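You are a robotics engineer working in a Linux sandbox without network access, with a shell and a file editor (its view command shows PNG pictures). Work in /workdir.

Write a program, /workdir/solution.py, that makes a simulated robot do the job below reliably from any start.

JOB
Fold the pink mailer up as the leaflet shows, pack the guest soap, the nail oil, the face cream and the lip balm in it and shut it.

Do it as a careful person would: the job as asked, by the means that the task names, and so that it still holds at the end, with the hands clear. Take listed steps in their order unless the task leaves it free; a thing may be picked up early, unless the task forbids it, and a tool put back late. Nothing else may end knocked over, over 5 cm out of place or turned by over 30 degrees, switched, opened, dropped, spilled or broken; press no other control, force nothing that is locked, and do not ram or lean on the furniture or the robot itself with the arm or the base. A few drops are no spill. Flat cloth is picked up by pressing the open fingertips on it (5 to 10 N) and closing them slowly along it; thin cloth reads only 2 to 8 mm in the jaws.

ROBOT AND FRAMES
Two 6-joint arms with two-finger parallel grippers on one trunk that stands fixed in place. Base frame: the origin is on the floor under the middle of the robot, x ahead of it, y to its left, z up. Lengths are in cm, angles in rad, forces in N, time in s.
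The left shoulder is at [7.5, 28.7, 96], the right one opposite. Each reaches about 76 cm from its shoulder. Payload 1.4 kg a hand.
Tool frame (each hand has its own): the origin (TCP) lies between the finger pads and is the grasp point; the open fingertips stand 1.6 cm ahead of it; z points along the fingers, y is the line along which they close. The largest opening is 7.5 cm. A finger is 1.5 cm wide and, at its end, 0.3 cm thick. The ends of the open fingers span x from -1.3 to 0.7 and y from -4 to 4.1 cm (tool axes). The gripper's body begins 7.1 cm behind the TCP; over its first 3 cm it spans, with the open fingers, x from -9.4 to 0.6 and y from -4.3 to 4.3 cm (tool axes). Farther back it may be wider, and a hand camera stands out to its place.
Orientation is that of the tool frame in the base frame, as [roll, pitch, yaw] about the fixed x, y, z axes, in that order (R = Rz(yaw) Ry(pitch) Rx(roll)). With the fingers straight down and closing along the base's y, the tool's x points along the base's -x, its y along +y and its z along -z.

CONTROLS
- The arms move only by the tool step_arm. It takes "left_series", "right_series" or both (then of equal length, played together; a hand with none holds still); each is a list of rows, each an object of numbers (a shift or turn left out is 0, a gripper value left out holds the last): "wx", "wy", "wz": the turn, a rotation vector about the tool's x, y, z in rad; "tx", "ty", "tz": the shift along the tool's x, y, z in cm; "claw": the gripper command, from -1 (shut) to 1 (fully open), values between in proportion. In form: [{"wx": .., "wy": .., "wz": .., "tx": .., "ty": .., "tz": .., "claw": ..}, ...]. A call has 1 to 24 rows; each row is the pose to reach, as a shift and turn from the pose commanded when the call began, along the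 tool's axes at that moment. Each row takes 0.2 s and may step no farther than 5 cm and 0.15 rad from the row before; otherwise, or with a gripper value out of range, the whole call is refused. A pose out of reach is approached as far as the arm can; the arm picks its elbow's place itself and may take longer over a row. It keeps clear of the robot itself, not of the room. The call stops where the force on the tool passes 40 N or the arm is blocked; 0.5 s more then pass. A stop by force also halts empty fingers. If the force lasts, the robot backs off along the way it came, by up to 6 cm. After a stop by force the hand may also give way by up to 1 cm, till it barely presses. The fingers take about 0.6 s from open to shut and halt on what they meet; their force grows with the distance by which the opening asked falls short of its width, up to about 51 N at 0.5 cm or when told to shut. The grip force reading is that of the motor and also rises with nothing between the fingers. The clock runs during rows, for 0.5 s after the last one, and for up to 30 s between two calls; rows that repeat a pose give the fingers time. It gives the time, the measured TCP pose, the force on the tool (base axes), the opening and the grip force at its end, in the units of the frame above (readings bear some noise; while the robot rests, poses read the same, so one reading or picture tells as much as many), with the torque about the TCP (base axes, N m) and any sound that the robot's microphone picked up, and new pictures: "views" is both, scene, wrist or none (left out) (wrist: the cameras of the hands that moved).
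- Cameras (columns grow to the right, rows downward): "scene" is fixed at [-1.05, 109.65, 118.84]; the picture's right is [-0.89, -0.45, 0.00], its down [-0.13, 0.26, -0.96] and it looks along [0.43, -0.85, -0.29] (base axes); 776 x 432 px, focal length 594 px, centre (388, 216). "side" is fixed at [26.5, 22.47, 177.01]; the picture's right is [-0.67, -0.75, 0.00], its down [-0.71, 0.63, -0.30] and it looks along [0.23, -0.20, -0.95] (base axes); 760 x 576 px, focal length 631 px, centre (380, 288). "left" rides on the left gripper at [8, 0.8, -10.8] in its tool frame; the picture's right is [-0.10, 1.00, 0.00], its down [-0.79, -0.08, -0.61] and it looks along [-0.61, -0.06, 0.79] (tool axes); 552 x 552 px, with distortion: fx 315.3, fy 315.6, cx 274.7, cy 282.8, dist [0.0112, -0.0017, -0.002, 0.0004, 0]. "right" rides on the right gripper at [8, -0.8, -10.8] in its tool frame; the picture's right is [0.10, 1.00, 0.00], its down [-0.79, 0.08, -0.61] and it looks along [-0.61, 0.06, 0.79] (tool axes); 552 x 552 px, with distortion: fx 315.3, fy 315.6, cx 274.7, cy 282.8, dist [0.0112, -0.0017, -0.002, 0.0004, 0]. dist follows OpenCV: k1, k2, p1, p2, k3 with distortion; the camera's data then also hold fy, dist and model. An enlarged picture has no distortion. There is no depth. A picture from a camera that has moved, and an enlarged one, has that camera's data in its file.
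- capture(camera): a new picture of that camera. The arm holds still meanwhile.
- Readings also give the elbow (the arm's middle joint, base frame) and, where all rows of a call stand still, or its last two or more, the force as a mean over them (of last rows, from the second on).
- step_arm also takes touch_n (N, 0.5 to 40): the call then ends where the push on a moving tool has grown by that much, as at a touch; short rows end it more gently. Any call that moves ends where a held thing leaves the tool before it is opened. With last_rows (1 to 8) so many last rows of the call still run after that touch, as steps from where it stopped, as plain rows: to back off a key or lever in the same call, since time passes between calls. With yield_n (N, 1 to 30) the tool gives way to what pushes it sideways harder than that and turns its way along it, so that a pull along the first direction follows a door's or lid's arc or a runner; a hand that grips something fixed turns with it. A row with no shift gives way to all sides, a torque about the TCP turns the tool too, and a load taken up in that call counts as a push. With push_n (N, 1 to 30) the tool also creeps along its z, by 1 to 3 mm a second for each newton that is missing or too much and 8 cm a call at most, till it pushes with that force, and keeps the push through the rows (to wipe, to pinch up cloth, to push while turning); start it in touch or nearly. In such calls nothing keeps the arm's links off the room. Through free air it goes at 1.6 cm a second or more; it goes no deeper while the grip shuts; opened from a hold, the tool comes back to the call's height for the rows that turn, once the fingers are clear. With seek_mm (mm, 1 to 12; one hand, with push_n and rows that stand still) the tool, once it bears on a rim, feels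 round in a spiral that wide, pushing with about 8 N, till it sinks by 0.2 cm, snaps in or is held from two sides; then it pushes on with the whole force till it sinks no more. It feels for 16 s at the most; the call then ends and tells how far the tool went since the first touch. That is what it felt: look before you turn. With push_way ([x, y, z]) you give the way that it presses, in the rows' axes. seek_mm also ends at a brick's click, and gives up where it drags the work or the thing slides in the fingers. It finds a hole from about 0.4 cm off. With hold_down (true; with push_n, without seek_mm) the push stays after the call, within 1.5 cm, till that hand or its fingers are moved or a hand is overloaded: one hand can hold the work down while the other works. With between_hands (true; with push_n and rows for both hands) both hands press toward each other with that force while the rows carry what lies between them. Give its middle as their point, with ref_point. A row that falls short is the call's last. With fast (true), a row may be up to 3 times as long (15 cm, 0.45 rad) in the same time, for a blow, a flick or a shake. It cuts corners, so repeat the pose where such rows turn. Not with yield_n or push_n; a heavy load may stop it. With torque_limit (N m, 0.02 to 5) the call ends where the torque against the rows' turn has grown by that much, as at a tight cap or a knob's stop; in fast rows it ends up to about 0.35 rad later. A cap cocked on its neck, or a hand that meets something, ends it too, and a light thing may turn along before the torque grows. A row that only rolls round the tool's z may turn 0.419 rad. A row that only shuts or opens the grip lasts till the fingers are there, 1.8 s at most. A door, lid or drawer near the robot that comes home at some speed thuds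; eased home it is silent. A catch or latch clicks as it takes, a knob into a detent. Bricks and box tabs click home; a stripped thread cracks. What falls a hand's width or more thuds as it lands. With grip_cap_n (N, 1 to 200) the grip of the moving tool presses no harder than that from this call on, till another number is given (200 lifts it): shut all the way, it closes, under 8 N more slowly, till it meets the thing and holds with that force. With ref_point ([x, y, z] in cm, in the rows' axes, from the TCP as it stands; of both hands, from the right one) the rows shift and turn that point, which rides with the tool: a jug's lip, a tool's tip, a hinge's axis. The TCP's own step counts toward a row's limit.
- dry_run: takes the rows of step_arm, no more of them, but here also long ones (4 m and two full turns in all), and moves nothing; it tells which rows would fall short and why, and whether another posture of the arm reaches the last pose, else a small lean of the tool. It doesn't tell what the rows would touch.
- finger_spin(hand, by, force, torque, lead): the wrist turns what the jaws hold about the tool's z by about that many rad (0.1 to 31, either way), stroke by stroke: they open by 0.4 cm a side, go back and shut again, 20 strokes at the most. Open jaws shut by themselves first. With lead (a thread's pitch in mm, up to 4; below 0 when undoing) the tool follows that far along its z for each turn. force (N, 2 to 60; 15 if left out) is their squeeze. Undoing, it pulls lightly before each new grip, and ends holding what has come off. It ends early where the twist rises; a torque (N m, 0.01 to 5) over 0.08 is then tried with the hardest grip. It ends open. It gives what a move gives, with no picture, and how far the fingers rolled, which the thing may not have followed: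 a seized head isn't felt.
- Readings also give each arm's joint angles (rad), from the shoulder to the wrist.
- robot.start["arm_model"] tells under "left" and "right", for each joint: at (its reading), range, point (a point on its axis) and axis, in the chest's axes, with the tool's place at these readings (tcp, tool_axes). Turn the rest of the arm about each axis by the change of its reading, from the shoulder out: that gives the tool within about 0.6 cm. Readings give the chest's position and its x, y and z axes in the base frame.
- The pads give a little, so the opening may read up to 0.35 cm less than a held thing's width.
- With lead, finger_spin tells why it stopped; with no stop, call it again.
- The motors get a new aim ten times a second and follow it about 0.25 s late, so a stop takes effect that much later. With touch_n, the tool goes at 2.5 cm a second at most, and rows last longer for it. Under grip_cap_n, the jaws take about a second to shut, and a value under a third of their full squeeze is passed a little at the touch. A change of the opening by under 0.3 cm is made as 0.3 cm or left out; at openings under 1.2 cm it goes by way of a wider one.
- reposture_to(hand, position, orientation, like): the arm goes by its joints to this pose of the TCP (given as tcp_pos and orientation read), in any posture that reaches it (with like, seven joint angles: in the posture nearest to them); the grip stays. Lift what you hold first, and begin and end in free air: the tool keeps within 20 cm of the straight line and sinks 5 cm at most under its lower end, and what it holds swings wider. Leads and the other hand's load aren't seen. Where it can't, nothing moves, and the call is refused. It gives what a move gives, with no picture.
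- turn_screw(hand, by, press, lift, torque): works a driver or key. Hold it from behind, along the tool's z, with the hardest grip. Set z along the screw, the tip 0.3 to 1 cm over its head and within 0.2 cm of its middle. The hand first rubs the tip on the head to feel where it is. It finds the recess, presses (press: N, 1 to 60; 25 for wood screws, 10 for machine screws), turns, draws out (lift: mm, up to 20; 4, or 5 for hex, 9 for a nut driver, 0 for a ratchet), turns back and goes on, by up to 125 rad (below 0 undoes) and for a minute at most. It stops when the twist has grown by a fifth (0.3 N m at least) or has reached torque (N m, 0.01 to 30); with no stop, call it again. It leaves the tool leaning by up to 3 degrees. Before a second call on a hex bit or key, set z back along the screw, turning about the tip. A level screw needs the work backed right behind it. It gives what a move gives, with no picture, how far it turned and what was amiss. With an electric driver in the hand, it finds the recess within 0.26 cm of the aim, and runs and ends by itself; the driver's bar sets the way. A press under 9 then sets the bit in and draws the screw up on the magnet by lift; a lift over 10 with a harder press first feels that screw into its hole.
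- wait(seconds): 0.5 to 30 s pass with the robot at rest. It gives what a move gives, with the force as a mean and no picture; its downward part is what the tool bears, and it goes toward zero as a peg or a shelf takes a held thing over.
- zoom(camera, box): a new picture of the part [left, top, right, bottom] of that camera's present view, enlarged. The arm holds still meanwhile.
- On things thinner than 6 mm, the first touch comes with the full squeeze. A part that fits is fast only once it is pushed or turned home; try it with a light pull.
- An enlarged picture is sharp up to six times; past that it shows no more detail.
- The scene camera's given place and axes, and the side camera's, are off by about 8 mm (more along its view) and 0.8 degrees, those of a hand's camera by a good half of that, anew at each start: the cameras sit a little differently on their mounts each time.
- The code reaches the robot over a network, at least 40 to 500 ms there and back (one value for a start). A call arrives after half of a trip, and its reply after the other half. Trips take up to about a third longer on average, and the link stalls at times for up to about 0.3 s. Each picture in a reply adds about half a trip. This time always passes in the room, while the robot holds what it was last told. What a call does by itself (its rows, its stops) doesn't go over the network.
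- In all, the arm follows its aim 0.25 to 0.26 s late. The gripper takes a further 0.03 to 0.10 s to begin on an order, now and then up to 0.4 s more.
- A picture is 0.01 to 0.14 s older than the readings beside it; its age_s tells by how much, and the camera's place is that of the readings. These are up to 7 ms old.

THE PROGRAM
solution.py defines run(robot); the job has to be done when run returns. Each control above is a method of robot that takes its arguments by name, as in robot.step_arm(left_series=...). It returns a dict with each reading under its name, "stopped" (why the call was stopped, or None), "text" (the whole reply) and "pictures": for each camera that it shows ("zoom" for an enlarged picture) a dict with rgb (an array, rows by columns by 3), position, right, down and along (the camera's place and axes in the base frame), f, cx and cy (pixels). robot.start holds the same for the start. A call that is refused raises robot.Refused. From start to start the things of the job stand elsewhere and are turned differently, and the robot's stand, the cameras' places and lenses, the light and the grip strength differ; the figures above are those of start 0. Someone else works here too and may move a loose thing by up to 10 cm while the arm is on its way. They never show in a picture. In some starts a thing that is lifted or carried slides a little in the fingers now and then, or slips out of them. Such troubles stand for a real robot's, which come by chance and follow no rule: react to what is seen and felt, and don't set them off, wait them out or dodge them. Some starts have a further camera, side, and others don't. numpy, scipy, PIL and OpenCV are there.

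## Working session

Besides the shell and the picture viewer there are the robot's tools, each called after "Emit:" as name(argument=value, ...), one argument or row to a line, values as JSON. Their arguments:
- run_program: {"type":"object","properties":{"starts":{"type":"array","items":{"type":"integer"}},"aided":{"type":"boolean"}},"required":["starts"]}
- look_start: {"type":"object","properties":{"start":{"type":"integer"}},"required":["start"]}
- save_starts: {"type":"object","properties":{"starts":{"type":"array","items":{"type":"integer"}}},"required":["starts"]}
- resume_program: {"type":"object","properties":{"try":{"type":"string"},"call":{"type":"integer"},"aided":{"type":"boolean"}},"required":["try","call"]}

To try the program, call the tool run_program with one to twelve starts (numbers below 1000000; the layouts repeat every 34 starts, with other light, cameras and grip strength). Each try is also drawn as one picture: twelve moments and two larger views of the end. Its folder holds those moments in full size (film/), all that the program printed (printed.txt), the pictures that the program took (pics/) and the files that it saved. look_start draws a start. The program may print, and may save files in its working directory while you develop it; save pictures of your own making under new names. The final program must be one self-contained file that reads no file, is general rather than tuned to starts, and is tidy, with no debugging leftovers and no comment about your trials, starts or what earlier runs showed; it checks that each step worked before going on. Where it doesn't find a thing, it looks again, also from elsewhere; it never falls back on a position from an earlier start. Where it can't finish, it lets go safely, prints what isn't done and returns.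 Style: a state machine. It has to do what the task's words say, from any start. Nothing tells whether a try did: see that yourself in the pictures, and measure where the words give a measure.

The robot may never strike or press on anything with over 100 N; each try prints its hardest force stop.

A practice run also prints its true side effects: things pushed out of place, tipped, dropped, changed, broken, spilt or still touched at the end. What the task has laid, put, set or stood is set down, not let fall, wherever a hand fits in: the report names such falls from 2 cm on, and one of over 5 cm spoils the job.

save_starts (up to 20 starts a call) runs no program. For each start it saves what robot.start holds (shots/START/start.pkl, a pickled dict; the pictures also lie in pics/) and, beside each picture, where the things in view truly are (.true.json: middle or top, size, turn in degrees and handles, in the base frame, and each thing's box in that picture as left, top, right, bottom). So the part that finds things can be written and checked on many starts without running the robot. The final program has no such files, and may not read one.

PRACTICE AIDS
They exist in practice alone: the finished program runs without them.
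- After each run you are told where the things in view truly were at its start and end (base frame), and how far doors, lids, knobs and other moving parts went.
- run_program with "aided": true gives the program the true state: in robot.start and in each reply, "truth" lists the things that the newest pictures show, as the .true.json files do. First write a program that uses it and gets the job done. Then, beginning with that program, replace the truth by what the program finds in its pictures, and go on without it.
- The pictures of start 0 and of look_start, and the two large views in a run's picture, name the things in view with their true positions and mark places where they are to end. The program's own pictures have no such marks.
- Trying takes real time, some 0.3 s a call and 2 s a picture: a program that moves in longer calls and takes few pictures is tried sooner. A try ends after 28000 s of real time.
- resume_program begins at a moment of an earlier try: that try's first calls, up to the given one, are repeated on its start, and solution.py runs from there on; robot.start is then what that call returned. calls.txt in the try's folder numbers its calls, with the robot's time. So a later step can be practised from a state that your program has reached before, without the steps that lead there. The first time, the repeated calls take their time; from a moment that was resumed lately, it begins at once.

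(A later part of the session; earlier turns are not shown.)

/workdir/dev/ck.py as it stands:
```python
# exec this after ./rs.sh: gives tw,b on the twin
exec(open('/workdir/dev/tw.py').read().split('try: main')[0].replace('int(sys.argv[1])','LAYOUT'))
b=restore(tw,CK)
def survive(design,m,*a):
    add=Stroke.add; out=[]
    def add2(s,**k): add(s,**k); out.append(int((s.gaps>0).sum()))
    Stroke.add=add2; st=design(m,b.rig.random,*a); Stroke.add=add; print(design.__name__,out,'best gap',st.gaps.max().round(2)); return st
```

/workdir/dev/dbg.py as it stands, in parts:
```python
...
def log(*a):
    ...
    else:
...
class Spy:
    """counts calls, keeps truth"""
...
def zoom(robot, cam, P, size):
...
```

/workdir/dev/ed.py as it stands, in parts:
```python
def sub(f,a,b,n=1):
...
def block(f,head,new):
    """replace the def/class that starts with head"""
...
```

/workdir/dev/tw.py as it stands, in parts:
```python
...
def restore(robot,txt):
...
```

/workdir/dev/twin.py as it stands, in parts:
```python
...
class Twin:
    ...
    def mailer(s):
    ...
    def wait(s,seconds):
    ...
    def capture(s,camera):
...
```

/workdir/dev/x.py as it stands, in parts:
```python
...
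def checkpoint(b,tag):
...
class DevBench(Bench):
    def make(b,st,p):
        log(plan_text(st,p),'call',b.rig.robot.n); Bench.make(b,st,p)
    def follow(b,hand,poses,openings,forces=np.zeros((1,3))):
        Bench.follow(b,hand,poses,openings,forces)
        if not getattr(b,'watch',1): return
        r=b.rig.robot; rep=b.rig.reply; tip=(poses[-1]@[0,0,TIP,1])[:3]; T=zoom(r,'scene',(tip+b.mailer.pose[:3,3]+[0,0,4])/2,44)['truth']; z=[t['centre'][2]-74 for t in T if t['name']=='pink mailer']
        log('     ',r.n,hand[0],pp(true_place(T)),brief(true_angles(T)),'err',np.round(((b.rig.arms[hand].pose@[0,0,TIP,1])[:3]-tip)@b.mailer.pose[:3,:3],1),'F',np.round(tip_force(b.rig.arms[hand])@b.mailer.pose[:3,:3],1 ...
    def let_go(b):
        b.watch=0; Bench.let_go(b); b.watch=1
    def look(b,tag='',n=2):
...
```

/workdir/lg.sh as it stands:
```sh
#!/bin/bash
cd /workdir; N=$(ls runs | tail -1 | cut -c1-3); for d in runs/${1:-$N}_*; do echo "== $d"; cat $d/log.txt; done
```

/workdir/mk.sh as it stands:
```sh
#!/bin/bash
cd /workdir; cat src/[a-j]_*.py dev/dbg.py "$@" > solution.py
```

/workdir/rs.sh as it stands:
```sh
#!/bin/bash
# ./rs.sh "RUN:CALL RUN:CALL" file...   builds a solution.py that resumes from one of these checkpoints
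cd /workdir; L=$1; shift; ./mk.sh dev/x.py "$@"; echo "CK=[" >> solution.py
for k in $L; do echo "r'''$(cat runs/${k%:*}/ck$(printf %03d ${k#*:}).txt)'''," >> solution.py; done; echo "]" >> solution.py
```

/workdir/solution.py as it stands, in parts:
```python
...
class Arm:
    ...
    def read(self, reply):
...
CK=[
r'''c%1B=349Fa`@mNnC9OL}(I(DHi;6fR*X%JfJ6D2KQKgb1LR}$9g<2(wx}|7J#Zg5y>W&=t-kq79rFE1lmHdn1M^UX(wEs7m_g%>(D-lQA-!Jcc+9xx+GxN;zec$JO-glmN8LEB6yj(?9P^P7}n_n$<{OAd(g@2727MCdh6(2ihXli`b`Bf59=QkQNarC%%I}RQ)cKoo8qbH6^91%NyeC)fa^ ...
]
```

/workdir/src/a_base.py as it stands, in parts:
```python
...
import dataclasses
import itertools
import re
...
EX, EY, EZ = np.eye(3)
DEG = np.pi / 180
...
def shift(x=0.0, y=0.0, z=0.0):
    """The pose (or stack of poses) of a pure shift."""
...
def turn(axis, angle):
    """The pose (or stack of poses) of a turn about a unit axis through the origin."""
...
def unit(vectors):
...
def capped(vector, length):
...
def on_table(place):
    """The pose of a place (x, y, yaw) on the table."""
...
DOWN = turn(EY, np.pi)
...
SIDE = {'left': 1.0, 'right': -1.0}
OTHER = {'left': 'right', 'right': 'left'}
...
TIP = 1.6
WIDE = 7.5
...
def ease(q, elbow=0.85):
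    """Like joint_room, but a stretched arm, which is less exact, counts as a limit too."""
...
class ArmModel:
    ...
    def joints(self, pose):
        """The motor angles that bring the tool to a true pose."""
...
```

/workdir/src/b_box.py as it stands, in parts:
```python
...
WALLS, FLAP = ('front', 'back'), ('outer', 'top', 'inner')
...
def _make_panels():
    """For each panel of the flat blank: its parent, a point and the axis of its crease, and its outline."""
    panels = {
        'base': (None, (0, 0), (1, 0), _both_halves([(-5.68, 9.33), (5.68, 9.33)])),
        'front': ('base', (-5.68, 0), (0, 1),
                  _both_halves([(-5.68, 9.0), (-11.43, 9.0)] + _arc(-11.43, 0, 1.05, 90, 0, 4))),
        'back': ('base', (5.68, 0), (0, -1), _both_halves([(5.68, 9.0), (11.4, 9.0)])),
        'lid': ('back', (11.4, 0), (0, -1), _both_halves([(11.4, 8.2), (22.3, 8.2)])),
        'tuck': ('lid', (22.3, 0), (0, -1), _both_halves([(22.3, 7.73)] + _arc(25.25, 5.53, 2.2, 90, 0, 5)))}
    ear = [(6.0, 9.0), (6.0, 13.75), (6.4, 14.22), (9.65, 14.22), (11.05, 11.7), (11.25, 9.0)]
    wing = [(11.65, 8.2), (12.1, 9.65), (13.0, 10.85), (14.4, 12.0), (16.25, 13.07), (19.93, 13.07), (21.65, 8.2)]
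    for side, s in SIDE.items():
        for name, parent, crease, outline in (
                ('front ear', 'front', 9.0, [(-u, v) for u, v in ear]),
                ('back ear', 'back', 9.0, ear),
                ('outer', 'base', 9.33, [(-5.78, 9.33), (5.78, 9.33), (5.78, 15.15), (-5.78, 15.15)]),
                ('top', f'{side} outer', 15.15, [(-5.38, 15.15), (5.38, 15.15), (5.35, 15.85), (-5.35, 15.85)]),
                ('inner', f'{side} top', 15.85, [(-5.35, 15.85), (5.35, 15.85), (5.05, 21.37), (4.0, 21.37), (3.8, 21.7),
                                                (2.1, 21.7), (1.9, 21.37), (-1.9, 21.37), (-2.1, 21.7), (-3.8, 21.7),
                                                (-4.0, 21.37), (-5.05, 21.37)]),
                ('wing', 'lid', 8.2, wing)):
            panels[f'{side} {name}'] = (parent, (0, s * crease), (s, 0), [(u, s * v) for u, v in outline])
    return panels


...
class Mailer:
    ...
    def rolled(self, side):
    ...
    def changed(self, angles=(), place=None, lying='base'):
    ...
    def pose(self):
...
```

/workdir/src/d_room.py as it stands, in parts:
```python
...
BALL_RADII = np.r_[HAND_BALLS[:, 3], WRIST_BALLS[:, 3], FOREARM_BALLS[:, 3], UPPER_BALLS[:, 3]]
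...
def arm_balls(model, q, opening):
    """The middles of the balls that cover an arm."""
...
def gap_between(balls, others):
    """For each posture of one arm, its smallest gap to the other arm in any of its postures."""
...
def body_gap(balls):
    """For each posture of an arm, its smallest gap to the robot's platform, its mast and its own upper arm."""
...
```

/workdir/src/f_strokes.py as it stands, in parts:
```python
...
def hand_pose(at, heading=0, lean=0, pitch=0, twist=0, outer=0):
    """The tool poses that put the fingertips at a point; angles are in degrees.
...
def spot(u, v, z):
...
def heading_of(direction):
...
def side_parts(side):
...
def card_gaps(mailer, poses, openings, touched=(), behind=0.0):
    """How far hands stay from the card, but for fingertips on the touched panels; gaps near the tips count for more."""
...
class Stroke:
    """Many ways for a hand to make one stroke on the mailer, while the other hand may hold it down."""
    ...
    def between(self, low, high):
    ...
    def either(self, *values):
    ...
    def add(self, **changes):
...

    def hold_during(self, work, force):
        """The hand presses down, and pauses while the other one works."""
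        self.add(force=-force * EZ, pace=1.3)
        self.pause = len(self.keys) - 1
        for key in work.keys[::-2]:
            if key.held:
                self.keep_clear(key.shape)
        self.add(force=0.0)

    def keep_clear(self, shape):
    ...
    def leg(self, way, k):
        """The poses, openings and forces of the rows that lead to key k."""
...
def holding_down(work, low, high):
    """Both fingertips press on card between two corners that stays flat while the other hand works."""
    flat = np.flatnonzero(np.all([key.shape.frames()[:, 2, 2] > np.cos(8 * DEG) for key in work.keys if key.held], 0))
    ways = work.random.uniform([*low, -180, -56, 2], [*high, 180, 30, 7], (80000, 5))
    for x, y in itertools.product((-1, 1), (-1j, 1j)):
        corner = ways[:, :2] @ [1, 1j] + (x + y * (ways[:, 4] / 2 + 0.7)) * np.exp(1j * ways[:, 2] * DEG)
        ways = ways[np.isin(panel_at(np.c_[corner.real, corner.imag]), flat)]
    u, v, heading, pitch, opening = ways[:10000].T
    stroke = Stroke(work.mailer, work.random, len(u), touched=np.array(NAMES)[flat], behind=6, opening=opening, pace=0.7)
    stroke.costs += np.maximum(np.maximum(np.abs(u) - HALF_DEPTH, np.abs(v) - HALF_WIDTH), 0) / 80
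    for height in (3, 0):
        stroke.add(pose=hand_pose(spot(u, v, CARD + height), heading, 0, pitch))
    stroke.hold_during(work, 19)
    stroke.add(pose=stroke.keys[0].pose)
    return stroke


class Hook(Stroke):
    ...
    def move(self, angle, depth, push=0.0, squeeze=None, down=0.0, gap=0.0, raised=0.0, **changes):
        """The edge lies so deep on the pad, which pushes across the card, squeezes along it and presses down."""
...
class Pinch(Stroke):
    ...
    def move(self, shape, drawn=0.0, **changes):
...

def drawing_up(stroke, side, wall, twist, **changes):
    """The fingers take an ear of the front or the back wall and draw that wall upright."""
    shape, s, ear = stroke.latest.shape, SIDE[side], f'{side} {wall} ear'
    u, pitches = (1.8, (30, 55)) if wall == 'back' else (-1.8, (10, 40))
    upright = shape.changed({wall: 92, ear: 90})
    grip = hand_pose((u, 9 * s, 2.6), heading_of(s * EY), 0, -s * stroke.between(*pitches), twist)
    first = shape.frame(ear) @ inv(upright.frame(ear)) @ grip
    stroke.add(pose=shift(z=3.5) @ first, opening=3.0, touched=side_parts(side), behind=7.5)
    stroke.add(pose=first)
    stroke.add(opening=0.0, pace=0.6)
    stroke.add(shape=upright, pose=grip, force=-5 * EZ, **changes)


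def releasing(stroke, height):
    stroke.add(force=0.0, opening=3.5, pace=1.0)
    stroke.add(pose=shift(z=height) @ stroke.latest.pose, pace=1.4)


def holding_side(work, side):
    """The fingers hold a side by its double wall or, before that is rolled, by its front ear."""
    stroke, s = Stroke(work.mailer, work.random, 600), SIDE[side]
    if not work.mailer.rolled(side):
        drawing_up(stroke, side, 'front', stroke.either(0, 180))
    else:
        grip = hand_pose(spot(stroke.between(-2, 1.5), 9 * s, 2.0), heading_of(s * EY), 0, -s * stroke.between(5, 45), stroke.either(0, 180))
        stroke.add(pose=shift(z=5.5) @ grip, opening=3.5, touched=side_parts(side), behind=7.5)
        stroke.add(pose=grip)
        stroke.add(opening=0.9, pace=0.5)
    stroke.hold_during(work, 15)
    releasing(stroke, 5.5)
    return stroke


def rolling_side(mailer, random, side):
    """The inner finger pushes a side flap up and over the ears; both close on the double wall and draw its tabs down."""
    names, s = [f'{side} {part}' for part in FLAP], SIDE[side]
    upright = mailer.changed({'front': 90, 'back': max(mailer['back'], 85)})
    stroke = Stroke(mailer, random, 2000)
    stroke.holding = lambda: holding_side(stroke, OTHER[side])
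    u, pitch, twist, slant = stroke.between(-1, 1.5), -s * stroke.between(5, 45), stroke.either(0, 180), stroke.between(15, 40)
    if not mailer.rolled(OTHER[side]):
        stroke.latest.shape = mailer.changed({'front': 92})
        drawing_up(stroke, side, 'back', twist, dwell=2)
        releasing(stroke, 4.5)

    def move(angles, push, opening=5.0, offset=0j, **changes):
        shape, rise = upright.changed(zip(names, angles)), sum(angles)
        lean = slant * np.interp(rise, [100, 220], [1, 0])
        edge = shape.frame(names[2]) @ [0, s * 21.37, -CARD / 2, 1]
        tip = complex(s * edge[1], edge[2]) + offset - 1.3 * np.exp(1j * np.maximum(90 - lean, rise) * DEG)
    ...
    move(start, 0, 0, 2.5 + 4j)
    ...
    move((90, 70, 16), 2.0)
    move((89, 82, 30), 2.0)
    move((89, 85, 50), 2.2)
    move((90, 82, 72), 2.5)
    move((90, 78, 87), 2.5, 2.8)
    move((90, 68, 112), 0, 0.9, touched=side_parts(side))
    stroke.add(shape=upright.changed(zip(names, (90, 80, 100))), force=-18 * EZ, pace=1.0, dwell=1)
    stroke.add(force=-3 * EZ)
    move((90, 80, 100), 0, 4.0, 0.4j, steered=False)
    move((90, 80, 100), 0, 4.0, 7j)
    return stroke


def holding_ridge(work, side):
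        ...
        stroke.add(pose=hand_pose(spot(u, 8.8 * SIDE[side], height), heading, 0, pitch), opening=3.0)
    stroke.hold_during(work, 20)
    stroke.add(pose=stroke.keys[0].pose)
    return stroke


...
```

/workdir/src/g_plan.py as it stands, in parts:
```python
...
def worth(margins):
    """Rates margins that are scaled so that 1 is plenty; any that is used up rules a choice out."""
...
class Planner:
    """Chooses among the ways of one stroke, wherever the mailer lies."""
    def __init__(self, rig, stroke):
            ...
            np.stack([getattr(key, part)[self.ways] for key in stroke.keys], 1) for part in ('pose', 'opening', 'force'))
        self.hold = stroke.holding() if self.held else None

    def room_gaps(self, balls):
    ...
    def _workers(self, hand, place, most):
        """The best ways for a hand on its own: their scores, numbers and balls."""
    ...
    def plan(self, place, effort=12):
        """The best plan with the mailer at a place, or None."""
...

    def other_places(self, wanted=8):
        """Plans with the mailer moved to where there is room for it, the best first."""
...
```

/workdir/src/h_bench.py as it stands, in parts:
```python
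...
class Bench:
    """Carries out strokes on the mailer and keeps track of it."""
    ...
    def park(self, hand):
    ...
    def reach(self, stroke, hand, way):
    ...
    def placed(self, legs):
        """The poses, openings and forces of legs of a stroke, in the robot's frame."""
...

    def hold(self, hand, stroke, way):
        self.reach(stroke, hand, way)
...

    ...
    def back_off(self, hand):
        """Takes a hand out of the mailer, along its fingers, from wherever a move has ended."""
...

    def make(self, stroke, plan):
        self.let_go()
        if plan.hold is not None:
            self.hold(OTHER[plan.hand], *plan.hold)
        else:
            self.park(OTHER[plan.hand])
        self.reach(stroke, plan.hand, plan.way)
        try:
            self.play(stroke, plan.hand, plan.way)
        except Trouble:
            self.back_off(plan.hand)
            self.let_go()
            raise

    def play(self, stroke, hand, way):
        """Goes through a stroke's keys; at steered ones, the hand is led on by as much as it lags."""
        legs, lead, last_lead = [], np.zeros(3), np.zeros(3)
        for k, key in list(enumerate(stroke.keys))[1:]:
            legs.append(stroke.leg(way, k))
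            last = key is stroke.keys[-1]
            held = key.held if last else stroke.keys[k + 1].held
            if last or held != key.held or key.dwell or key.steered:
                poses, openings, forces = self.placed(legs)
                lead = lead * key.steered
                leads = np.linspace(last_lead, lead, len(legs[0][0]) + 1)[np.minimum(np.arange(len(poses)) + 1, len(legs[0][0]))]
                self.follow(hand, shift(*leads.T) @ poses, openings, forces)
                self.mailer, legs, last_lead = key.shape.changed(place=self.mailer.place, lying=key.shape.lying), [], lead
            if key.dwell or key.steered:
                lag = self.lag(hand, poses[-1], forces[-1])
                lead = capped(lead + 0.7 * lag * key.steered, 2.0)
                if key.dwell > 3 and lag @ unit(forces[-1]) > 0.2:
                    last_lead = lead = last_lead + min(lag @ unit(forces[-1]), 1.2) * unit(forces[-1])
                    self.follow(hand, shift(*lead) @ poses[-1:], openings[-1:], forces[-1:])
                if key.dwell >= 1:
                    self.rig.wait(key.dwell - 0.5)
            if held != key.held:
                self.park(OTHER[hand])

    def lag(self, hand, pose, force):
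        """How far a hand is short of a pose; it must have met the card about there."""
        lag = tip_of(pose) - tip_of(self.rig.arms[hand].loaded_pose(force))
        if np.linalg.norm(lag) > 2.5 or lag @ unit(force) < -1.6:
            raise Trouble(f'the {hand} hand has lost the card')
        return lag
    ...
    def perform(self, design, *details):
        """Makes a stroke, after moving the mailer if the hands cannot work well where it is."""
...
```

```bash
cd /workdir && cat > /tmp/e.py <<'EOF'
exec(open('/workdir/dev/ed.py').read())
block('f','def hold_during','''
    def hold_during(self, work, force):
        """The hand presses down, and pauses while the other one works."""
        self.add(force=-force * EZ, pace=1.3)
        self.pause = len(self.keys) - 1
        for key in work[::-2]:
            if key.held:
                self.keep_clear(key.shape)
''')
sub('f','''    stroke.hold_during(work, 19)
''','''    stroke.hold_during(work.keys, 19)
    stroke.add(force=0.0)
''')
sub('f','''    stroke.hold_during(work, 20)
''','''    stroke.hold_during(work.keys, 20)
    stroke.add(force=0.0)
''')
sub('f','stroke.hold_during(work, 15)','stroke.hold_during(work.keys, 15)')
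block('f','def releasing','''
def releasing(stroke, height):
    stroke.add(force=0.0)
    stroke.add(opening=3.5, pace=1.0)
    stroke.add(pose=shift(z=height) @ stroke.latest.pose, pace=1.4)
    return stroke


def righting(mailer, random, side, wall):
    stroke = Stroke(mailer, random, 300)
    drawing_up(stroke, side, wall, 9, dwell=1)
    return releasing(stroke, 5.5)
''')
sub('f','def drawing_up(stroke, side, wall, twist, **changes):','def drawing_up(stroke, side, wall, force, **changes):')
sub('f','-s * stroke.between(*pitches), twist)','-s * stroke.between(*pitches), stroke.either(0, 180))')
sub('f','force=-5 * EZ, **changes)','force=-force * unit(np.array([u, 0, 3])), **changes)')
sub('f',"drawing_up(stroke, side, 'front', stroke.either(0, 180))","drawing_up(stroke, side, 'front', 3)")
sub('f','''    if not mailer.rolled(OTHER[side]):
        stroke.latest.shape = mailer.changed({'front': 92})
        drawing_up(stroke, side, 'back', twist, dwell=2)
''','''    if not mailer.rolled(OTHER[side]):
        stroke.latest.shape = mailer.changed({'front': 92})
        drawing_up(stroke, side, 'back', 4, dwell=1)
''')
sub('f','''    move((90, 68, 112), 0, 0.9, touched=side_parts(side))
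    stroke.add(shape=upright.changed(zip(names, (90, 80, 100))), force=-18 * EZ, pace=1.0, dwell=1)
    stroke.add(force=-3 * EZ)
    move((90, 80, 100), 0, 4.0, 0.4j, steered=False)
    move((90, 80, 100), 0, 4.0, 7j)
    return stroke
''','''    move((90, 68, 112), 0, 0.75, touched=side_parts(side))
    stroke.hold_during([], 8)
    stroke.add(force=-22 * EZ, pace=0.5)
    return releasing(stroke, 6.5)
''')
block('h','def hold(','')
block('h','def make(','''
    def make(self, stroke, plan):
        self.let_go()
        if plan.hold is not None:
            self.work(plan.hold[0], OTHER[plan.hand], plan.hold[1])
        else:
            self.park(OTHER[plan.hand])
        self.work(stroke, plan.hand, plan.way)

    def work(self, stroke, hand, way):
        self.reach(stroke, hand, way)
        try:
            self.play(stroke, hand, way)
        except Trouble:
            self.back_off(hand)
            self.let_go()
            raise

    def assist(self, design, *details):
        """Makes a stroke, if it can, while the holding hand stays where it is."""
        stroke, hand = design(self.mailer, self.rig.random, *details), OTHER[self.holder]
        way = Planner(self.rig, stroke).beside(hand)
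        if way is not None:
            self.work(stroke, hand, way)
''')
block('h','def play(','''
    def play(self, stroke, hand, way):
        """Goes through a stroke's keys, up to its pause; at steered ones, the hand is led on by as much as it lags."""
        legs, lead, last_lead = [], np.zeros(3), np.zeros(3)
        last = stroke.pause or len(stroke.keys) - 1
        for k, key in enumerate(stroke.keys[1:last + 1], 1):
            legs.append(stroke.leg(way, k))
            held = stroke.keys[min(k + 1, last)].held
            if k == last or held != key.held or key.dwell or key.steered:
                poses, openings, forces = self.placed(legs)
                lead = lead * key.steered
                leads = np.linspace(last_lead, lead, len(legs[0][0]) + 1)[np.minimum(np.arange(len(poses)) + 1, len(legs[0][0]))]
                self.follow(hand, shift(*leads.T) @ poses, openings, forces)
                self.mailer, legs, last_lead = key.shape.changed(place=self.mailer.place, lying=key.shape.lying), [], lead
            if key.dwell or key.steered:
                lag = self.lag(hand, poses[-1], forces[-1])
                lead = capped(lead + 0.7 * lag * key.steered, 2.0)
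                if key.dwell > 3 and lag @ unit(forces[-1]) > 0.2:
                    last_lead = lead = last_lead + min(lag @ unit(forces[-1]), 1.2) * unit(forces[-1])
                    self.follow(hand, shift(*lead) @ poses[-1:], openings[-1:], forces[-1:])
                if key.dwell >= 1:
                    self.rig.wait(key.dwell - 0.5)
            if held != key.held:
                self.park(OTHER[hand])
        if stroke.pause:
            self.let_go()
            self.holder, self.held = hand, (shift(*last_lead) @ poses, openings, forces)
            self.leaving = self.placed([stroke.leg(way, k) for k in range(last + 1, len(stroke.keys))])
''')
sub('g','''        self.hold = stroke.holding() if self.held else None
''','''
    @functools.cached_property
    def hold(self):
        return self.stroke.holding()
''')
sub('g','''    def other_places(''','''    def beside(self, hand):
        """The best way for a hand while the other one stays where it is, or None."""
        other = self.rig.arms[OTHER[hand]].balls()
        score, row = max(((score + worth([(gap_between(other, balls) - 1.5) / 3]), row)
                          for score, row, balls in self._workers(hand, self.stroke.mailer.place, 60)), default=(-np.inf, 0))
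        return self.ways[row] if np.isfinite(score) else None

    def other_places(''')
sub('a','import itertools','import functools\nimport itertools')
sub('f',"u, pitch, twist, slant = ","u, pitch, twist, slant = ")
EOF
python /tmp/e.py; cat > dev/f7.py <<'EOF'
def split_go(b,cuts):
    hand,L=b.holder,b.leaving; b.holder=None; k=int(np.argmax(np.linalg.norm(L[2],axis=1)))+1; e=[0,k//2,k,len(L[0])]
    for i,j in zip(e,e[1:]): b.follow(hand,*[p[i:j] for p in L])
def main(robot):
    b=restore(robot,CK)
    for side in ('left','right'):
        log('-- roll',side); b.perform(rolling_side,side); checkpoint(b,'clamped')
        if side=='left': log('-- righting'); b.assist(righting,OTHER[side],'back'); checkpoint(b,'righted')
        split_go(b,2); b.look(n=1)
        if not b.mailer.rolled(side): break
EOF
sed -i 's/^    stroke, s = Stroke(work.mailer, work.random, 600), SIDE\[side\]/&/' src/f_strokes.py; ./rs.sh "037_start18:284" dev/f7.py && timeout 500 python dev/tw.py 18 2>&1 | grep -v 'track\|CHECK\|  fit' | cut -c1-200 | tail -32
```

```text
      27 l (46.65 13.86 -8.3) front=92 back=86 lfe=90 lbe=90 lo=90 lt=20 li=14 lw=13 rfe=88 rbe=84 ro=24 err [ 0.3 -0.2  0. ] F [-0.5 -1.  -0.4] jaw 5.0
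      29 l (46.63 13.86 -8.3) front=92 back=86 lfe=90 lbe=90 lo=90 lt=44 li=15 lw=13 rfe=88 rbe=84 ro=24 err [ 0.5 -0.1  0.1] F [-0.7 -0.7 -1.1] jaw 5.0
      31 l (46.61 13.86 -8.2) front=92 back=86 lfe=90 lbe=90 lo=90 lt=69 li=15 lw=13 rfe=88 rbe=84 ro=24 err [0.6 0.1 0.3] F [-0.7 -0.2 -1.9] jaw 5.0
      33 l (46.60 13.86 -8.1) front=92 back=86 lfe=90 lbe=90 lo=90 lt=79 li=32 lw=13 rfe=88 rbe=84 ro=25 err [0.7 0.2 0.4] F [-0.6  0.4 -2.2] jaw 5.0
      35 l (46.59 13.86 -8.0) front=92 back=86 lfe=90 lbe=90 lo=90 lt=80 li=57 lw=13 rfe=88 rbe=84 ro=25 err [0.7 0.3 0.5] F [-0.4  1.  -2.4] jaw 5.0
      37 l (46.58 13.86 -8.0) front=92 back=86 lfe=90 lbe=90 lo=90 lt=81 li=79 lw=13 rfe=88 rbe=84 ro=25 err [0.7 0.7 0.5] F [-0.2  1.2 -2.3] jaw 5.01
      39 l (46.57 13.86 -7.9) front=92 back=86 lfe=90 lbe=90 lo=89 lt=80 li=88 lw=13 rfe=88 rbe=84 ro=25 err [0.6 0.8 0.5] F [-0.   1.1 -2. ] jaw 2.81
      41 l (46.61 13.82 -8.3) front=92 back=86 lfe=90 lbe=90 lo=90 lt=75 li=106 lw=13 rfe=88 rbe=84 ro=25 err [0.6 0.7 0.5] F [-0.1 -0.9 -1.1] jaw 0.94
      43 l (46.60 13.82 -8.2) front=92 back=86 lfe=90 lbe=90 lo=90 lt=75 li=106 lw=13 rfe=88 rbe=84 ro=25 err [0.6 0.8 0.4] F [-0.1 -0.9 -8.7] jaw 0.94
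-- righting
      47 r (46.45 13.70 -8.9) front=91 back=92 lid=-4 lfe=90 lbe=90 lo=90 lt=74 li=106 lw=3 rfe=87 rbe=91 ro=25 err [-0.2 -0.  -0.1] F [-4.3  0.  -7.4] jaw 0.26
      50 r (46.44 13.69 -8.9) front=91 back=91 lid=-3 lfe=90 lbe=90 lo=90 lt=74 li=106 lw=10 rfe=87 rbe=88 ro=25 err [0.  0.1 0.2] F [ 0.2  0.1 -0.4] jaw 3.5
      52 l (46.37 13.75 -9.4) front=81 back=90 lfe=90 lbe=90 lo=90 lt=74 li=107 lw=11 rfe=87 rbe=88 ro=25 err [-0.2  0.  -0.4] F [ -1.2   0.  -12.6] jaw 0.94
      54 l (46.37 13.75 -9.4) front=81 back=90 lfe=90 lbe=90 lo=89 lt=79 li=102 lw=11 rfe=87 rbe=88 ro=25 err [-0.3  0.  -0.5] F [ -1.4   0.1 -19.2] jaw 0.95
      57 l (46.44 13.84 -10.3) front=81 back=90 lfe=89 lbe=90 lo=89 lt=78 li=101 lw=11 rfe=87 rbe=88 ro=25 err [0.1 0.  0.1] F [ 0.   0.2 -0.2] jaw 3.5
80s  true (46.44 13.84 -10.3) front=81 back=90 lfe=89 lbe=90 lo=89 lt=78 li=101 lw=11 rfe=87 rbe=88 ro=25 | est  
-- roll right
   plan right -0.64 [-1.0,-22.2,8.4] up[-4,-6,7] cam[-9,2,-3] hold [-0.3,9.0,2.4] up[-6,0,8] cam[-8,0,-6] call 60
      64 l (46.45 13.72 -10.3) front=81 back=90 lfe=90 lbe=90 lo=90 lt=80 li=101 lw=11 rfe=87 rbe=88 ro=25 err [-0.  -0.1 -0. ] F [ -0.3   0.  -14.6] jaw 0.98
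      68 r (46.38 13.72 -10.4) front=82 back=89 lfe=90 lbe=90 lo=90 lt=85 li=95 lw=11 rfe=90 rbe=90 ro=90 rt=19 ri=14 err [ 0.2 -0.   0.1] F [-0.2  1.4 -0.9] jaw 5.0
      70 r (46.38 13.72 -10.4) front=82 back=89 lfe=90 lbe=90 lo=90 lt=86 li=94 lw=11 rfe=90 rbe=90 ro=90 rt=45 ri=14 err [0.3 0.  0.1] F [-0.5  0.8 -1.3] jaw 5.0
      72 r (46.38 13.73 -10.4) front=82 back=89 lfe=90 lbe=90 lo=89 lt=86 li=94 lw=11 rfe=90 rbe=90 ro=90 rt=68 ri=14 err [ 0.5 -0.1  0.4] F [-0.2  0.8 -2.9] jaw 5.01
      74 r (46.37 13.73 -10.3) front=82 back=89 lfe=90 lbe=90 lo=89 lt=86 li=94 lw=11 rfe=90 rbe=90 ro=90 rt=90 ri=25 err [ 0.6 -0.3  0. ] F [-0.7 -0.4 -1.8] jaw 5.0
      76 r (46.37 13.73 -10.3) front=82 back=89 lfe=89 lbe=90 lo=89 lt=87 li=94 lw=11 rfe=90 rbe=90 ro=90 rt=90 ri=46 err [ 0.6 -0.4  0.1] F [-0.8 -1.  -1.6] jaw 5.01
      78 r (46.37 13.73 -10.3) front=82 back=89 lfe=89 lbe=90 lo=89 lt=87 li=94 lw=11 rfe=89 rbe=90 ro=89 rt=91 ri=67 err [ 0.7 -0.7  0.1] F [-0.9 -1.3 -1.3] jaw 5.01
      80 r (46.34 13.72 -10.5) front=82 back=89 lfe=89 lbe=90 lo=89 lt=87 li=93 lw=11 rfe=89 rbe=90 ro=89 rt=91 ri=75 err [ 0.6 -0.7  0.1] F [-0.8 -1.5 -0.9] jaw 2.81
      82 r (46.27 13.78 -10.6) front=82 back=89 lfe=90 lbe=90 lo=90 lt=88 li=93 lw=11 rfe=90 rbe=90 ro=90 rt=76 ri=105 err [ 0.4 -0.7  0.3] F [-0.2  1.2 -1.2] jaw 0.94
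      84 r (46.26 13.78 -10.6) front=82 back=89 lfe=90 lbe=90 lo=90 lt=87 li=93 lw=11 rfe=90 rbe=90 ro=90 rt=77 ri=103 err [ 0.3 -0.8  0.2] F [-0.2  0.7 -8.4] jaw 0.96
      87 r (46.26 13.78 -10.6) front=82 back=89 lfe=89 lbe=90 lo=89 lt=85 li=95 lw=12 rfe=90 rbe=90 ro=90 rt=81 ri=100 err [-0.3 -0.2 -0.3] F [  0.2  -0.1 -14.5] jaw 0.95
      89 r (46.25 13.78 -10.5) front=82 back=89 lfe=89 lbe=90 lo=89 lt=85 li=95 lw=12 rfe=90 rbe=90 ro=90 rt=84 ri=96 err [-0.3 -0.2 -0.5] F [  0.   -0.3 -21. ] jaw 0.96
      92 r (46.51 13.74 -10.3) front=82 back=89 lfe=89 lbe=90 lo=89 lt=85 li=95 lw=12 rfe=89 rbe=90 ro=89 rt=82 ri=98 err [ 0.2 -0.   0.3] F [ 0.   0.2 -0.6] jaw 3.5
124s  true (46.51 13.74 -10.3) front=82 back=89 lfe=89 lbe=90 lo=89 lt=85 li=95 lw=12 rfe=89 rbe=90 ro=89 rt=82 ri=98 | est  
```

Emit:
resume_program(
  try="037_start18",
  call=284,
  aided=true,
)

```text
start 18: the program ran to its end; ended at 739 s after 63 calls; force stops 0; side effects: none; picture: runs/045_start18/film.png
truly, at the start (base frame, cm): pink mailer middle [33.6, 25.7, 74.1], turned -81.0 degrees; guest soap middle [31.3, -7.9, 75.6], turned 0.0 degrees; pink mailer inside top [34.0, 25.8, 74.3], turned -81.0 degrees; nail oil middle [39.7, -17.9, 75.8], turned 0.0 degrees; face cream middle [40.0, -7.9, 75.9], turned 0.0 degrees; lip balm middle [31.0, -17.9, 75.4], turned 0.0 degrees; pink mailer right outer wall middle [35.5, 13.6, 74.1], turned to -0.0 degrees (shut 90.0, open 0.0); pink mailer right wall top middle [36.1, 10.4, 74.1], turned to 0.0 degrees (shut 90.0, open 0.0); pink mailer right back ear middle [43.7, 15.7, 74.1], turned to 0.0 degrees (shut 90.0, open 0.0); pink mailer right front ear middle [27.1, 13.0, 74.1], turned to -0.0 degrees (shut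 90.0, open 0.0); pink mailer back wall middle [42.1, 27.1, 74.1], turned to -0.0 degrees (shut 90.0, open 0.0); pink mailer front wall middle [25.2, 24.4, 74.1], turned to 0.0 degrees (shut 90.0, open 0.0); gift goods board middle [35.5, -12.9, 74.3], turned 0.0 degrees; pink mailer right inner wall middle [36.6, 7.3, 74.1], turned to 0.0 degrees (shut 90.0, open 0.0); pink mailer right lid wing middle [52.1, 18.2, 74.1], turned to 0.0 degrees (shut 90.0, open 0.0); pink mailer lid middle [50.3, 28.4, 74.1], turned to -0.0 degrees (shut 90.0, open 0.0)
truly, at the end (base frame, cm): pink mailer middle [46.6, 14.8, 74.1], turned -96.0 degrees; guest soap middle [31.3, -7.9, 75.6], turned 0.0 degrees; pink mailer inside top [47.0, 14.7, 74.3], turned -96.0 degrees; nail oil middle [39.7, -17.9, 75.8], turned 0.0 degrees; face cream middle [40.0, -7.9, 75.9], turned 0.0 degrees; lip balm middle [31.0, -17.9, 75.4], turned 0.0 degrees; pink mailer right back ear middle [49.2, 5.3, 77.2], turned to 85.5 degrees (shut 90.0, open 0.0); pink mailer right lid wing middle [52.7, 3.8, 85.4], turned to -0.0 degrees (shut 90.0, open 0.0); pink mailer right front ear middle [42.1, 6.0, 77.2], turned to 84.7 degrees (shut 90.0, open 0.0); pink mailer right outer wall middle [45.4, 2.9, 75.5], turned to 27.9 degrees (shut 90.0, open 0.0); pink mailer right wall top middle [45.1, 0.1, 77.0], turned to 1.1 degrees (shut 90.0, open 0.0); pink mailer right inner wall middle [44.8, -2.7, 78.6], turned to 0.5 degrees (shut 90.0, open 0.0); pink mailer lid middle [53.7, 14.1, 85.3], turned to -0.5 degrees (shut 90.0, open 0.0); pink mailer back wall middle [52.6, 14.2, 77.0], turned to 82.6 degrees (shut 90.0, open 0.0); pink mailer front wall middle [40.6, 15.4, 77.0], turned to 82.6 degrees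 (shut 90.0, open 0.0); pink mailer tuck flap middle [54.8, 13.9, 93.3], turned to 0.1 degrees (shut 90.0, open 0.0)
truly, parts that move: pink mailer right outer wall turns from 90 (shut) to 0 (open) degrees: -0 at the start, -0 to 29.3 on the way, 27.9 at the end; pink mailer right wall top turns from 90 (shut) to 0 (open) degrees: 0 at the start, 0 to 1.2 on the way, 1.1 at the end; pink mailer right back ear turns from 90 (shut) to 0 (open) degrees: 0 at the start, 0 to 90.5 on the way, 85.5 at the end; pink mailer right front ear turns from 90 (shut) to 0 (open) degrees: -0 at the start, -0 to 89.6 on the way, 84.7 at the end; pink mailer back wall turns from 90 (shut) to 0 (open) degrees: -0 at the start, -0 to 82.8 on the way, 82.6 at the end; pink mailer front wall turns from 90 (shut) to 0 (open) degrees: 0 at the start, 0 to 92.1 on the way, 82.6 at the end; pink mailer right inner wall turns from 90 (shut) to 0 (open) degrees: 0 at the start, 0 to 0.6 on the way, 0.5 at the end; pink mailer right lid wing turns from 90 (shut) to 0 (open) degrees: 0 at the start, 0 to 0 on the way, -0 at the end
```

```bash
cd /workdir && ./lg.sh | grep -v 'track\|CHECK\|  fit' | cut -c1-190 | tail -n +6
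```

```text
      12 r (46.81 14.66 -8.3) front=74 back=70 lfe=85 rfe=84 rbe=85 ro=29 err [-0.  -0.2 -0.4] F [-0.2 -0.3  0.7] jaw 3.5
671s  true (45.94 14.06 -8.9) front=74 back=70 lfe=85 rfe=84 rbe=85 ro=29 | est lbe=79 lo=30 lw=17 
   plan left -0.50 [3.2,9.7,4.3] up[-5,1,9] cam[-8,1,-5] hold [-1.8,-9.0,2.9] up[-5,0,9] cam[-9,0,-5] call 19
      22 r (46.81 14.79 -6.9) front=92 back=70 lfe=85 rfe=88 rbe=85 ro=29 err [-0.1 -0.4 -0.7] F [ -0.6  -0.3 -13.5] jaw 0.21
      25 l (46.80 14.77 -6.8) lfe=86 lbe=89 lo=21 lw=14 rfe=88 rbe=87 ro=28 err [-0.2  0.1  0.1] F [ 0.5  0.1 -5.4] jaw 0.21
      29 l (46.97 14.63 -8.3) lfe=90 lo=90 lt=16 li=14 lw=14 rfe=89 rbe=86 ro=28 err [ 0.6 -0.8  0.9] F [-0.5  0.2 -2.4] jaw 4.97
      31 l (46.97 14.63 -8.3) lfe=90 lbe=90 lo=90 lt=42 li=14 lw=14 rfe=89 rbe=86 ro=28 err [ 0.5 -0.8  0.6] F [-0.4  0.5 -2.4] jaw 4.97
      33 l (46.97 14.63 -8.3) lfe=90 lbe=90 lo=90 lt=59 li=28 rfe=89 rbe=86 ro=28 err [ 0.4 -0.6  0.3] F [-0.2  1.3 -2.9] jaw 4.97
      35 l (46.97 14.63 -8.3) lfe=90 lbe=90 lo=90 lt=61 li=45 rfe=90 rbe=86 ro=28 err [ 0.3 -0.5  0.6] F [ 1.1  1.7 -4.4] jaw 4.99
      37 l (46.97 14.63 -8.3) lfe=91 lbe=92 lo=90 lt=60 li=79 rfe=89 rbe=86 ro=28 err [ 0.3 -0.   0.3] F [-0.1  2.1 -2.1] jaw 4.97
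      39 l (46.97 14.63 -8.3) lfe=91 lbe=92 lo=90 lt=63 li=96 rfe=89 rbe=86 ro=28 err [0.2 0.3 0.2] F [-0.1  1.7 -1.5] jaw 4.99
      41 l (46.97 14.63 -8.3) lfe=90 lbe=92 lo=90 lt=63 li=107 rfe=89 rbe=86 ro=28 err [0.2 0.7 0.1] F [-0.3  1.4 -0.4] jaw 2.81
      43 l (46.97 14.60 -8.3) lfe=90 lbe=90 lo=90 lt=64 li=116 rfe=89 rbe=86 ro=28 err [0.2 0.4 0.1] F [-0.3 -0.5  0. ] jaw 0.9
      45 l (46.97 14.60 -8.3) lfe=90 lbe=90 lo=90 lt=64 li=116 rfe=89 rbe=86 ro=28 err [-0.1  0.3 -0.2] F [-1.  -0.4 -6.3] jaw 0.9
-- righting
      49 r (46.80 14.57 -8.6) lfe=90 lbe=90 lo=90 lt=63 li=116 rfe=86 rbe=90 ro=28 err [-0.7 -0.2 -0.7] F [-3.5  0.3 -9.1] jaw 0.21
      52 r (46.87 14.57 -8.3) lfe=90 lbe=90 lo=90 lt=63 li=116 rfe=85 rbe=86 ro=28 err [ 0.  -0.2 -0.4] F [-0.5  0.4 -0.1] jaw 3.5
      54 l (46.87 14.57 -8.3) lfe=90 lbe=90 lo=90 lt=63 li=116 rfe=85 rbe=86 ro=28 err [-0.6 -0.1 -0.5] F [ -1.1   0.2 -12.8] jaw 0.9
      56 l (46.87 14.57 -8.3) lfe=90 lbe=90 lo=90 lt=64 li=116 rfe=85 rbe=86 ro=28 err [-1.1 -0.2 -1.4] F [ -3.1   0.3 -15.9] jaw 0.92
      59 l (47.00 17.03 -9.7) lfe=89 lbe=89 lo=86 lt=47 li=95 rfe=85 rbe=86 ro=28 err [-0.3  0.2 -0.5] F [-1.  -0.2  2. ] jaw 3.52
739s  true (46.15 16.43 -10.3) lfe=89 lbe=89 lo=86 lt=47 li=95 rfe=85 rbe=86 ro=28 | est front=89 back=92 lw=17 
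```

```bash
cd /workdir && python dev/zs.py 3 520 045_start18:329-343; ls runs/045_start18/pics | tail -3
```

```text
6
392_zoom.png
394_left.json
394_left.png
```

View /workdir/pics/sheet.png

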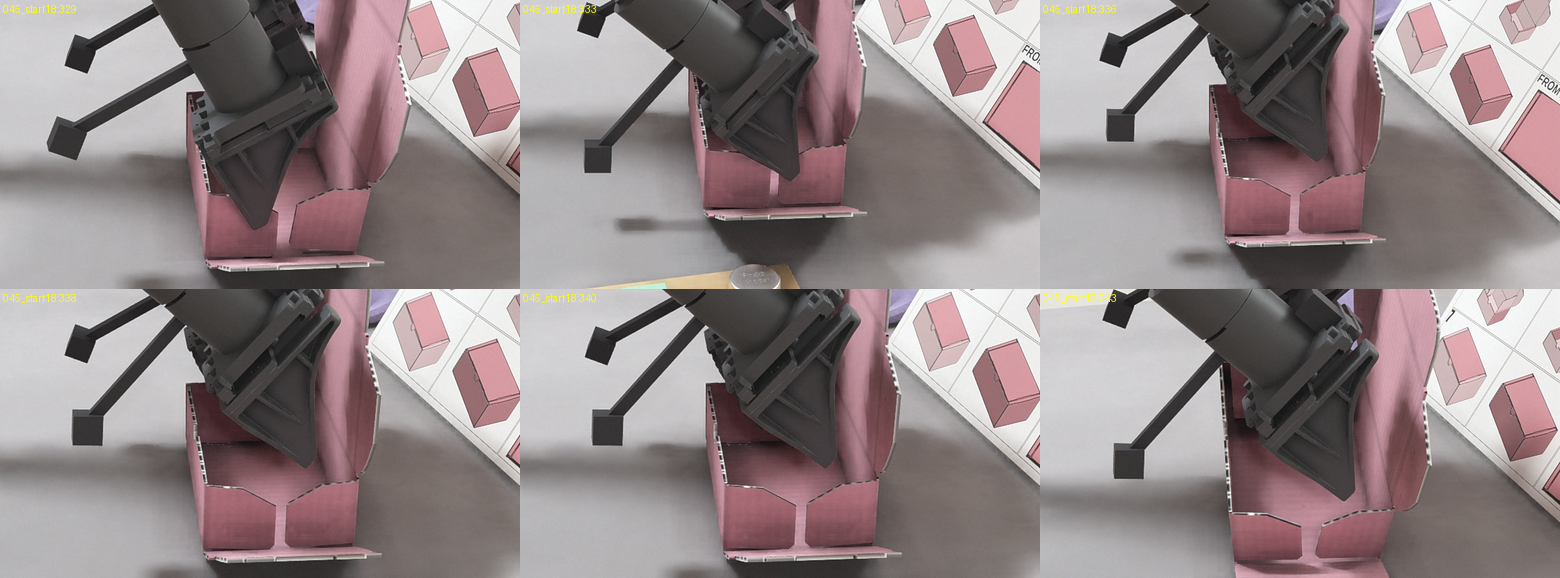

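```bash
cd /workdir; grep -oh " [a-z]*=-[0-9]*" runs/*/log.txt runs/*/printed.txt | sort | uniq -c | sort -k2 | awk '{printf "%s(%s) ",$2,$1}'; echo; grep -l "lw=-\|lid=-\|rw=-" runs/*/log.txt
```

```text
back=-1(1) back=-2(2) back=-3(2) back=-4(2) base=-1(1) base=-2(3) base=-3(1) front=-1(9) front=-2(3) front=-3(1) lbe=-1(15) lbe=-2(1) lbe=-3(1) lbe=-6(1) lbe=-8(1) lfe=-1(12) lfe=-10(1) lfe=-16(1) lfe=-2(3) lfe=-3(2) lfe=-4(1) lfe=-7(9) li=-1(1) li=-3(1) lid=-1(6) lid=-2(11) lid=-3(5) lid=-4(1) lo=-1(2) lo=-2(1) lo=-3(2) lt=-1(2) lt=-3(1) lt=-4(1) lt=-5(1) lw=-1(2) lw=-2(4) lw=-3(1) lw=-4(1) rbe=-1(62) rbe=-2(3) rbe=-3(3) rbe=-4(2) rbe=-5(3) rbe=-6(1) rbe=-7(1) rbe=-8(3) rfe=-1(19) rfe=-10(1) rfe=-16(1) rfe=-2(1) rfe=-3(4) rfe=-4(1) rfe=-5(1) rfe=-7(29) ro=-2(1) ro=-3(1) ro=-5(1) rt=-1(2) rw=-1(3) rw=-2(2) rw=-3(4) tuck=-1(3) tuck=-2(3) tuck=-3(1) tuck=-4(1) 
runs/030_start4/log.txt
runs/034_start18/log.txt
runs/034_start2/log.txt
runs/034_start4/log.txt
runs/037_start0/log.txt
runs/037_start15/log.txt
runs/037_start18/log.txt
runs/038_start18/log.txt
```

```bash
cd /workdir && cat > /tmp/r.py <<'EOF'
LAYOUT=18; exec(open('/workdir/dev/ck.py').read())
rnd=np.random.default_rng(0)
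def full_gap(A,B): return (cdist(A.reshape(-1,3),B)-BALL_RADII).min(1).reshape(A.shape[:-1]).__sub__(BALL_RADII).min(-1)
for side in ('left','right'):
  s=SIDE[side]
  m=b.mailer.changed({'front':91,'back':91,f'{side} outer':90,f'{side} top':64,f'{side} inner':116,**{f'{a} {w} ear':90 for a in SIDE for w in WALLS}})
  N=60000; u=rnd.uniform(0,4.6,N); lean,pitch,tw_=rnd.uniform(-80,80,N),rnd.uniform(-80,30,N),rnd.uniform(-180,180,N)
  P=shift(u,8.8*s,6.6)@turn(EX,-lean*DEG)@turn(EY,pitch*DEG)@turn(EZ,tw_*DEG)@shift(z=TIP)@DOWN
  g=card_gaps(m,P,np.zeros(N),side_parts(side),2.5); ok=g>0.3; P,g,u,lean,pitch,tw_=[a[ok] for a in (P,g,u,lean,pitch,tw_)]
  for wu,wz,wp in ((0,1.9,35),(0,1.9,45),(-1,2.8,50),(-2,3.3,50)):
    W=hand_pose(spot(wu,9*s,wz),heading_of(s*EY),0,-s*wp,0 if 0 else np.array([0,180]))
    gw=card_gaps(m,W,np.ones(2),side_parts(side),7.5); W=W[gw.argmax()]; out=[]
    for place in ((42,14,-8),(46,14,-8),(38,8,0),(42,4,0),(40,10,25),(40,10,-30)):
      pl=on_table(np.array(place)*[1,1,DEG]); mw,mh=b.rig.arms[side].model,b.rig.arms[OTHER[side]].model
      qw=mw.joints(pl@W)
      if not ease(qw)>0.03: out.append('  noW'); continue
      q=mh.joints(pl@P); k=np.flatnonzero(ease(q,.6)>0.08)[:1500]
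      if not len(k): out.append('  noH'); continue
      B=arm_balls(mh,q[k],0.); G=np.minimum(full_gap(B,arm_balls(mw,qw,1.)),body_gap(B)); j=k[G.argmax()]
      out.append(f'{G.max():.1f}(u{u[j]:.1f} l{lean[j]:.0f} p{pitch[j]:.0f} t{tw_[j]:.0f})')
    print(side,wu,wz,wp,f'gw {gw.max():.1f}',*out)
EOF
timeout 500 python /tmp/r.py 2>&1 | tail
```

```text
left 0 1.9 35 gw 0.7 0.3(u2.3 l-70 p11 t179) 0.3(u2.3 l-70 p11 t179) -0.4(u2.5 l-76 p-44 t6) -0.4(u2.5 l-76 p-44 t6) -0.4(u2.5 l-76 p-44 t6) 0.3(u2.3 l-70 p11 t179)
left 0 1.9 45 gw 0.7 0.7(u2.3 l-70 p11 t179) 0.7(u2.3 l-70 p11 t179) 0.1(u2.5 l-76 p-44 t6) 0.1(u2.5 l-76 p-44 t6) 0.1(u2.5 l-76 p-44 t6) 0.7(u2.3 l-70 p11 t179)
left -1 2.8 50 gw 0.3 2.0(u2.3 l-70 p11 t179) 2.0(u2.3 l-70 p11 t179)   noW 0.9(u2.5 l-76 p-44 t6) 0.9(u2.5 l-76 p-44 t6) 2.0(u2.3 l-70 p11 t179)
left -2 3.3 50 gw -0.1 2.6(u2.3 l-70 p11 t179) 2.6(u2.3 l-70 p11 t179)   noW 1.6(u2.5 l-76 p-44 t6) 1.6(u2.5 l-76 p-44 t6) 2.6(u2.3 l-70 p11 t179)
right 0 1.9 35 gw 1.5 -0.6(u0.1 l46 p4 t103) -0.6(u0.1 l46 p4 t103) -0.8(u0.4 l70 p-38 t-32) -0.6(u2.1 l78 p-40 t-44) -0.8(u0.4 l70 p-38 t-32) -0.6(u0.1 l46 p4 t103)
right 0 1.9 45 gw 0.7 -0.2(u1.2 l47 p-8 t87) -0.2(u1.2 l47 p-8 t87) -0.6(u2.3 l64 p-42 t-20) -0.2(u2.1 l78 p-40 t-44) -0.6(u2.3 l64 p-42 t-20) 0.1(u4.3 l54 p-27 t84)
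right -1 2.8 50 gw 0.3 1.1(u1.2 l47 p-8 t87) 1.1(u1.2 l47 p-8 t87) 0.3(u0.6 l61 p-34 t21) 0.6(u2.1 l78 p-40 t-44) 0.3(u0.6 l61 p-34 t21) 1.2(u4.3 l54 p-27 t84)
right -2 3.3 50 gw -0.1 1.8(u1.2 l47 p-8 t87) 1.8(u1.2 l47 p-8 t87) 1.0(u0.6 l61 p-34 t21) 1.1(u2.1 l78 p-40 t-44) 1.0(u0.6 l61 p-34 t21) 1.8(u1.2 l47 p-8 t87)
```

```bash
cd /workdir
cat > /tmp/e.py <<'EOF'
exec(open('/workdir/dev/ed.py').read())
sub('f','''    stroke.hold_during([], 8)
    stroke.add(force=-22 * EZ, pace=0.5)
    return releasing(stroke, 6.5)
''','''    stroke.hold_during([], 14)
    stroke.add(force=0.0)
    for opening, height in ((1.2, 0), (WIDE, 0), (WIDE, 7j)):
        move((90, 80, 100), 0, opening, height + min(1.6 - opening, 0), pace=1.0)
    return stroke
''')
sub('f',"    move((90, 68, 112), 0, 0.75,","    move((90, 68, 112), 0, 0.78,")
sub('f','''    move((89, 82, 30), 2.0)
    move((89, 85, 50), 2.2)
    move((90, 82, 72), 2.5)
''','''    move((89, 88, 24), 2.0)
    move((89, 90, 45), 2.2)
    move((90, 88, 66), 2.5)
''')
sub('/workdir/dev/x.py',"T=zoom(r,'scene',(tip+b.mailer.pose[:3,3]+[0,0,4])/2,44)['truth'];","T=zoom(r,'scene',(tip+b.mailer.pose[:3,3]+[0,0,4])/2,44)['truth']; T=T+(r.capture(camera=hand)['truth'] if getattr(b,'watch',1)>1 and not Spy.twin else []);")
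sub('/workdir/dev/x.py',"b.watch=0; Bench.let_go(b); b.watch=1","w=getattr(b,'watch',1); b.watch=0; Bench.let_go(b); b.watch=w")
EOF
python /tmp/e.py; grep CHECK runs/045_start18/log.txt; cat > dev/f8.py <<'EOF'
def main(robot):
    b=restore(robot,CK); b.watch=2; a=b.rig.arms['left']; P=b.held[0][-1]; V=b.mailer.pose[:3,1]
    o=np.r_[[.75]*3,np.linspace(1.2,7.5,7),[7.5]*7]; z=np.r_[[0]*10,1:8]; d=-np.maximum(o-1.8,0)/2
    b.leaving=(shift(*(np.outer(d,V)+np.outer(z,EZ)).T)@P,o,np.outer(np.r_[6,3,[0]*15],-EZ)); b.held=(b.held[0],b.held[1],b.held[2]*14/8)
    log('-- roll right'); b.assist(rolling_side,'right'); checkpoint(b,'rolled'); b.let_go(); b.look(n=1)
EOF
./rs.sh "045_start18:52" dev/f8.py
```

```text
CHECKPOINT 19 
CHECKPOINT 46 clamped
CHECKPOINT 52 righted
CHECKPOINT 63 
```

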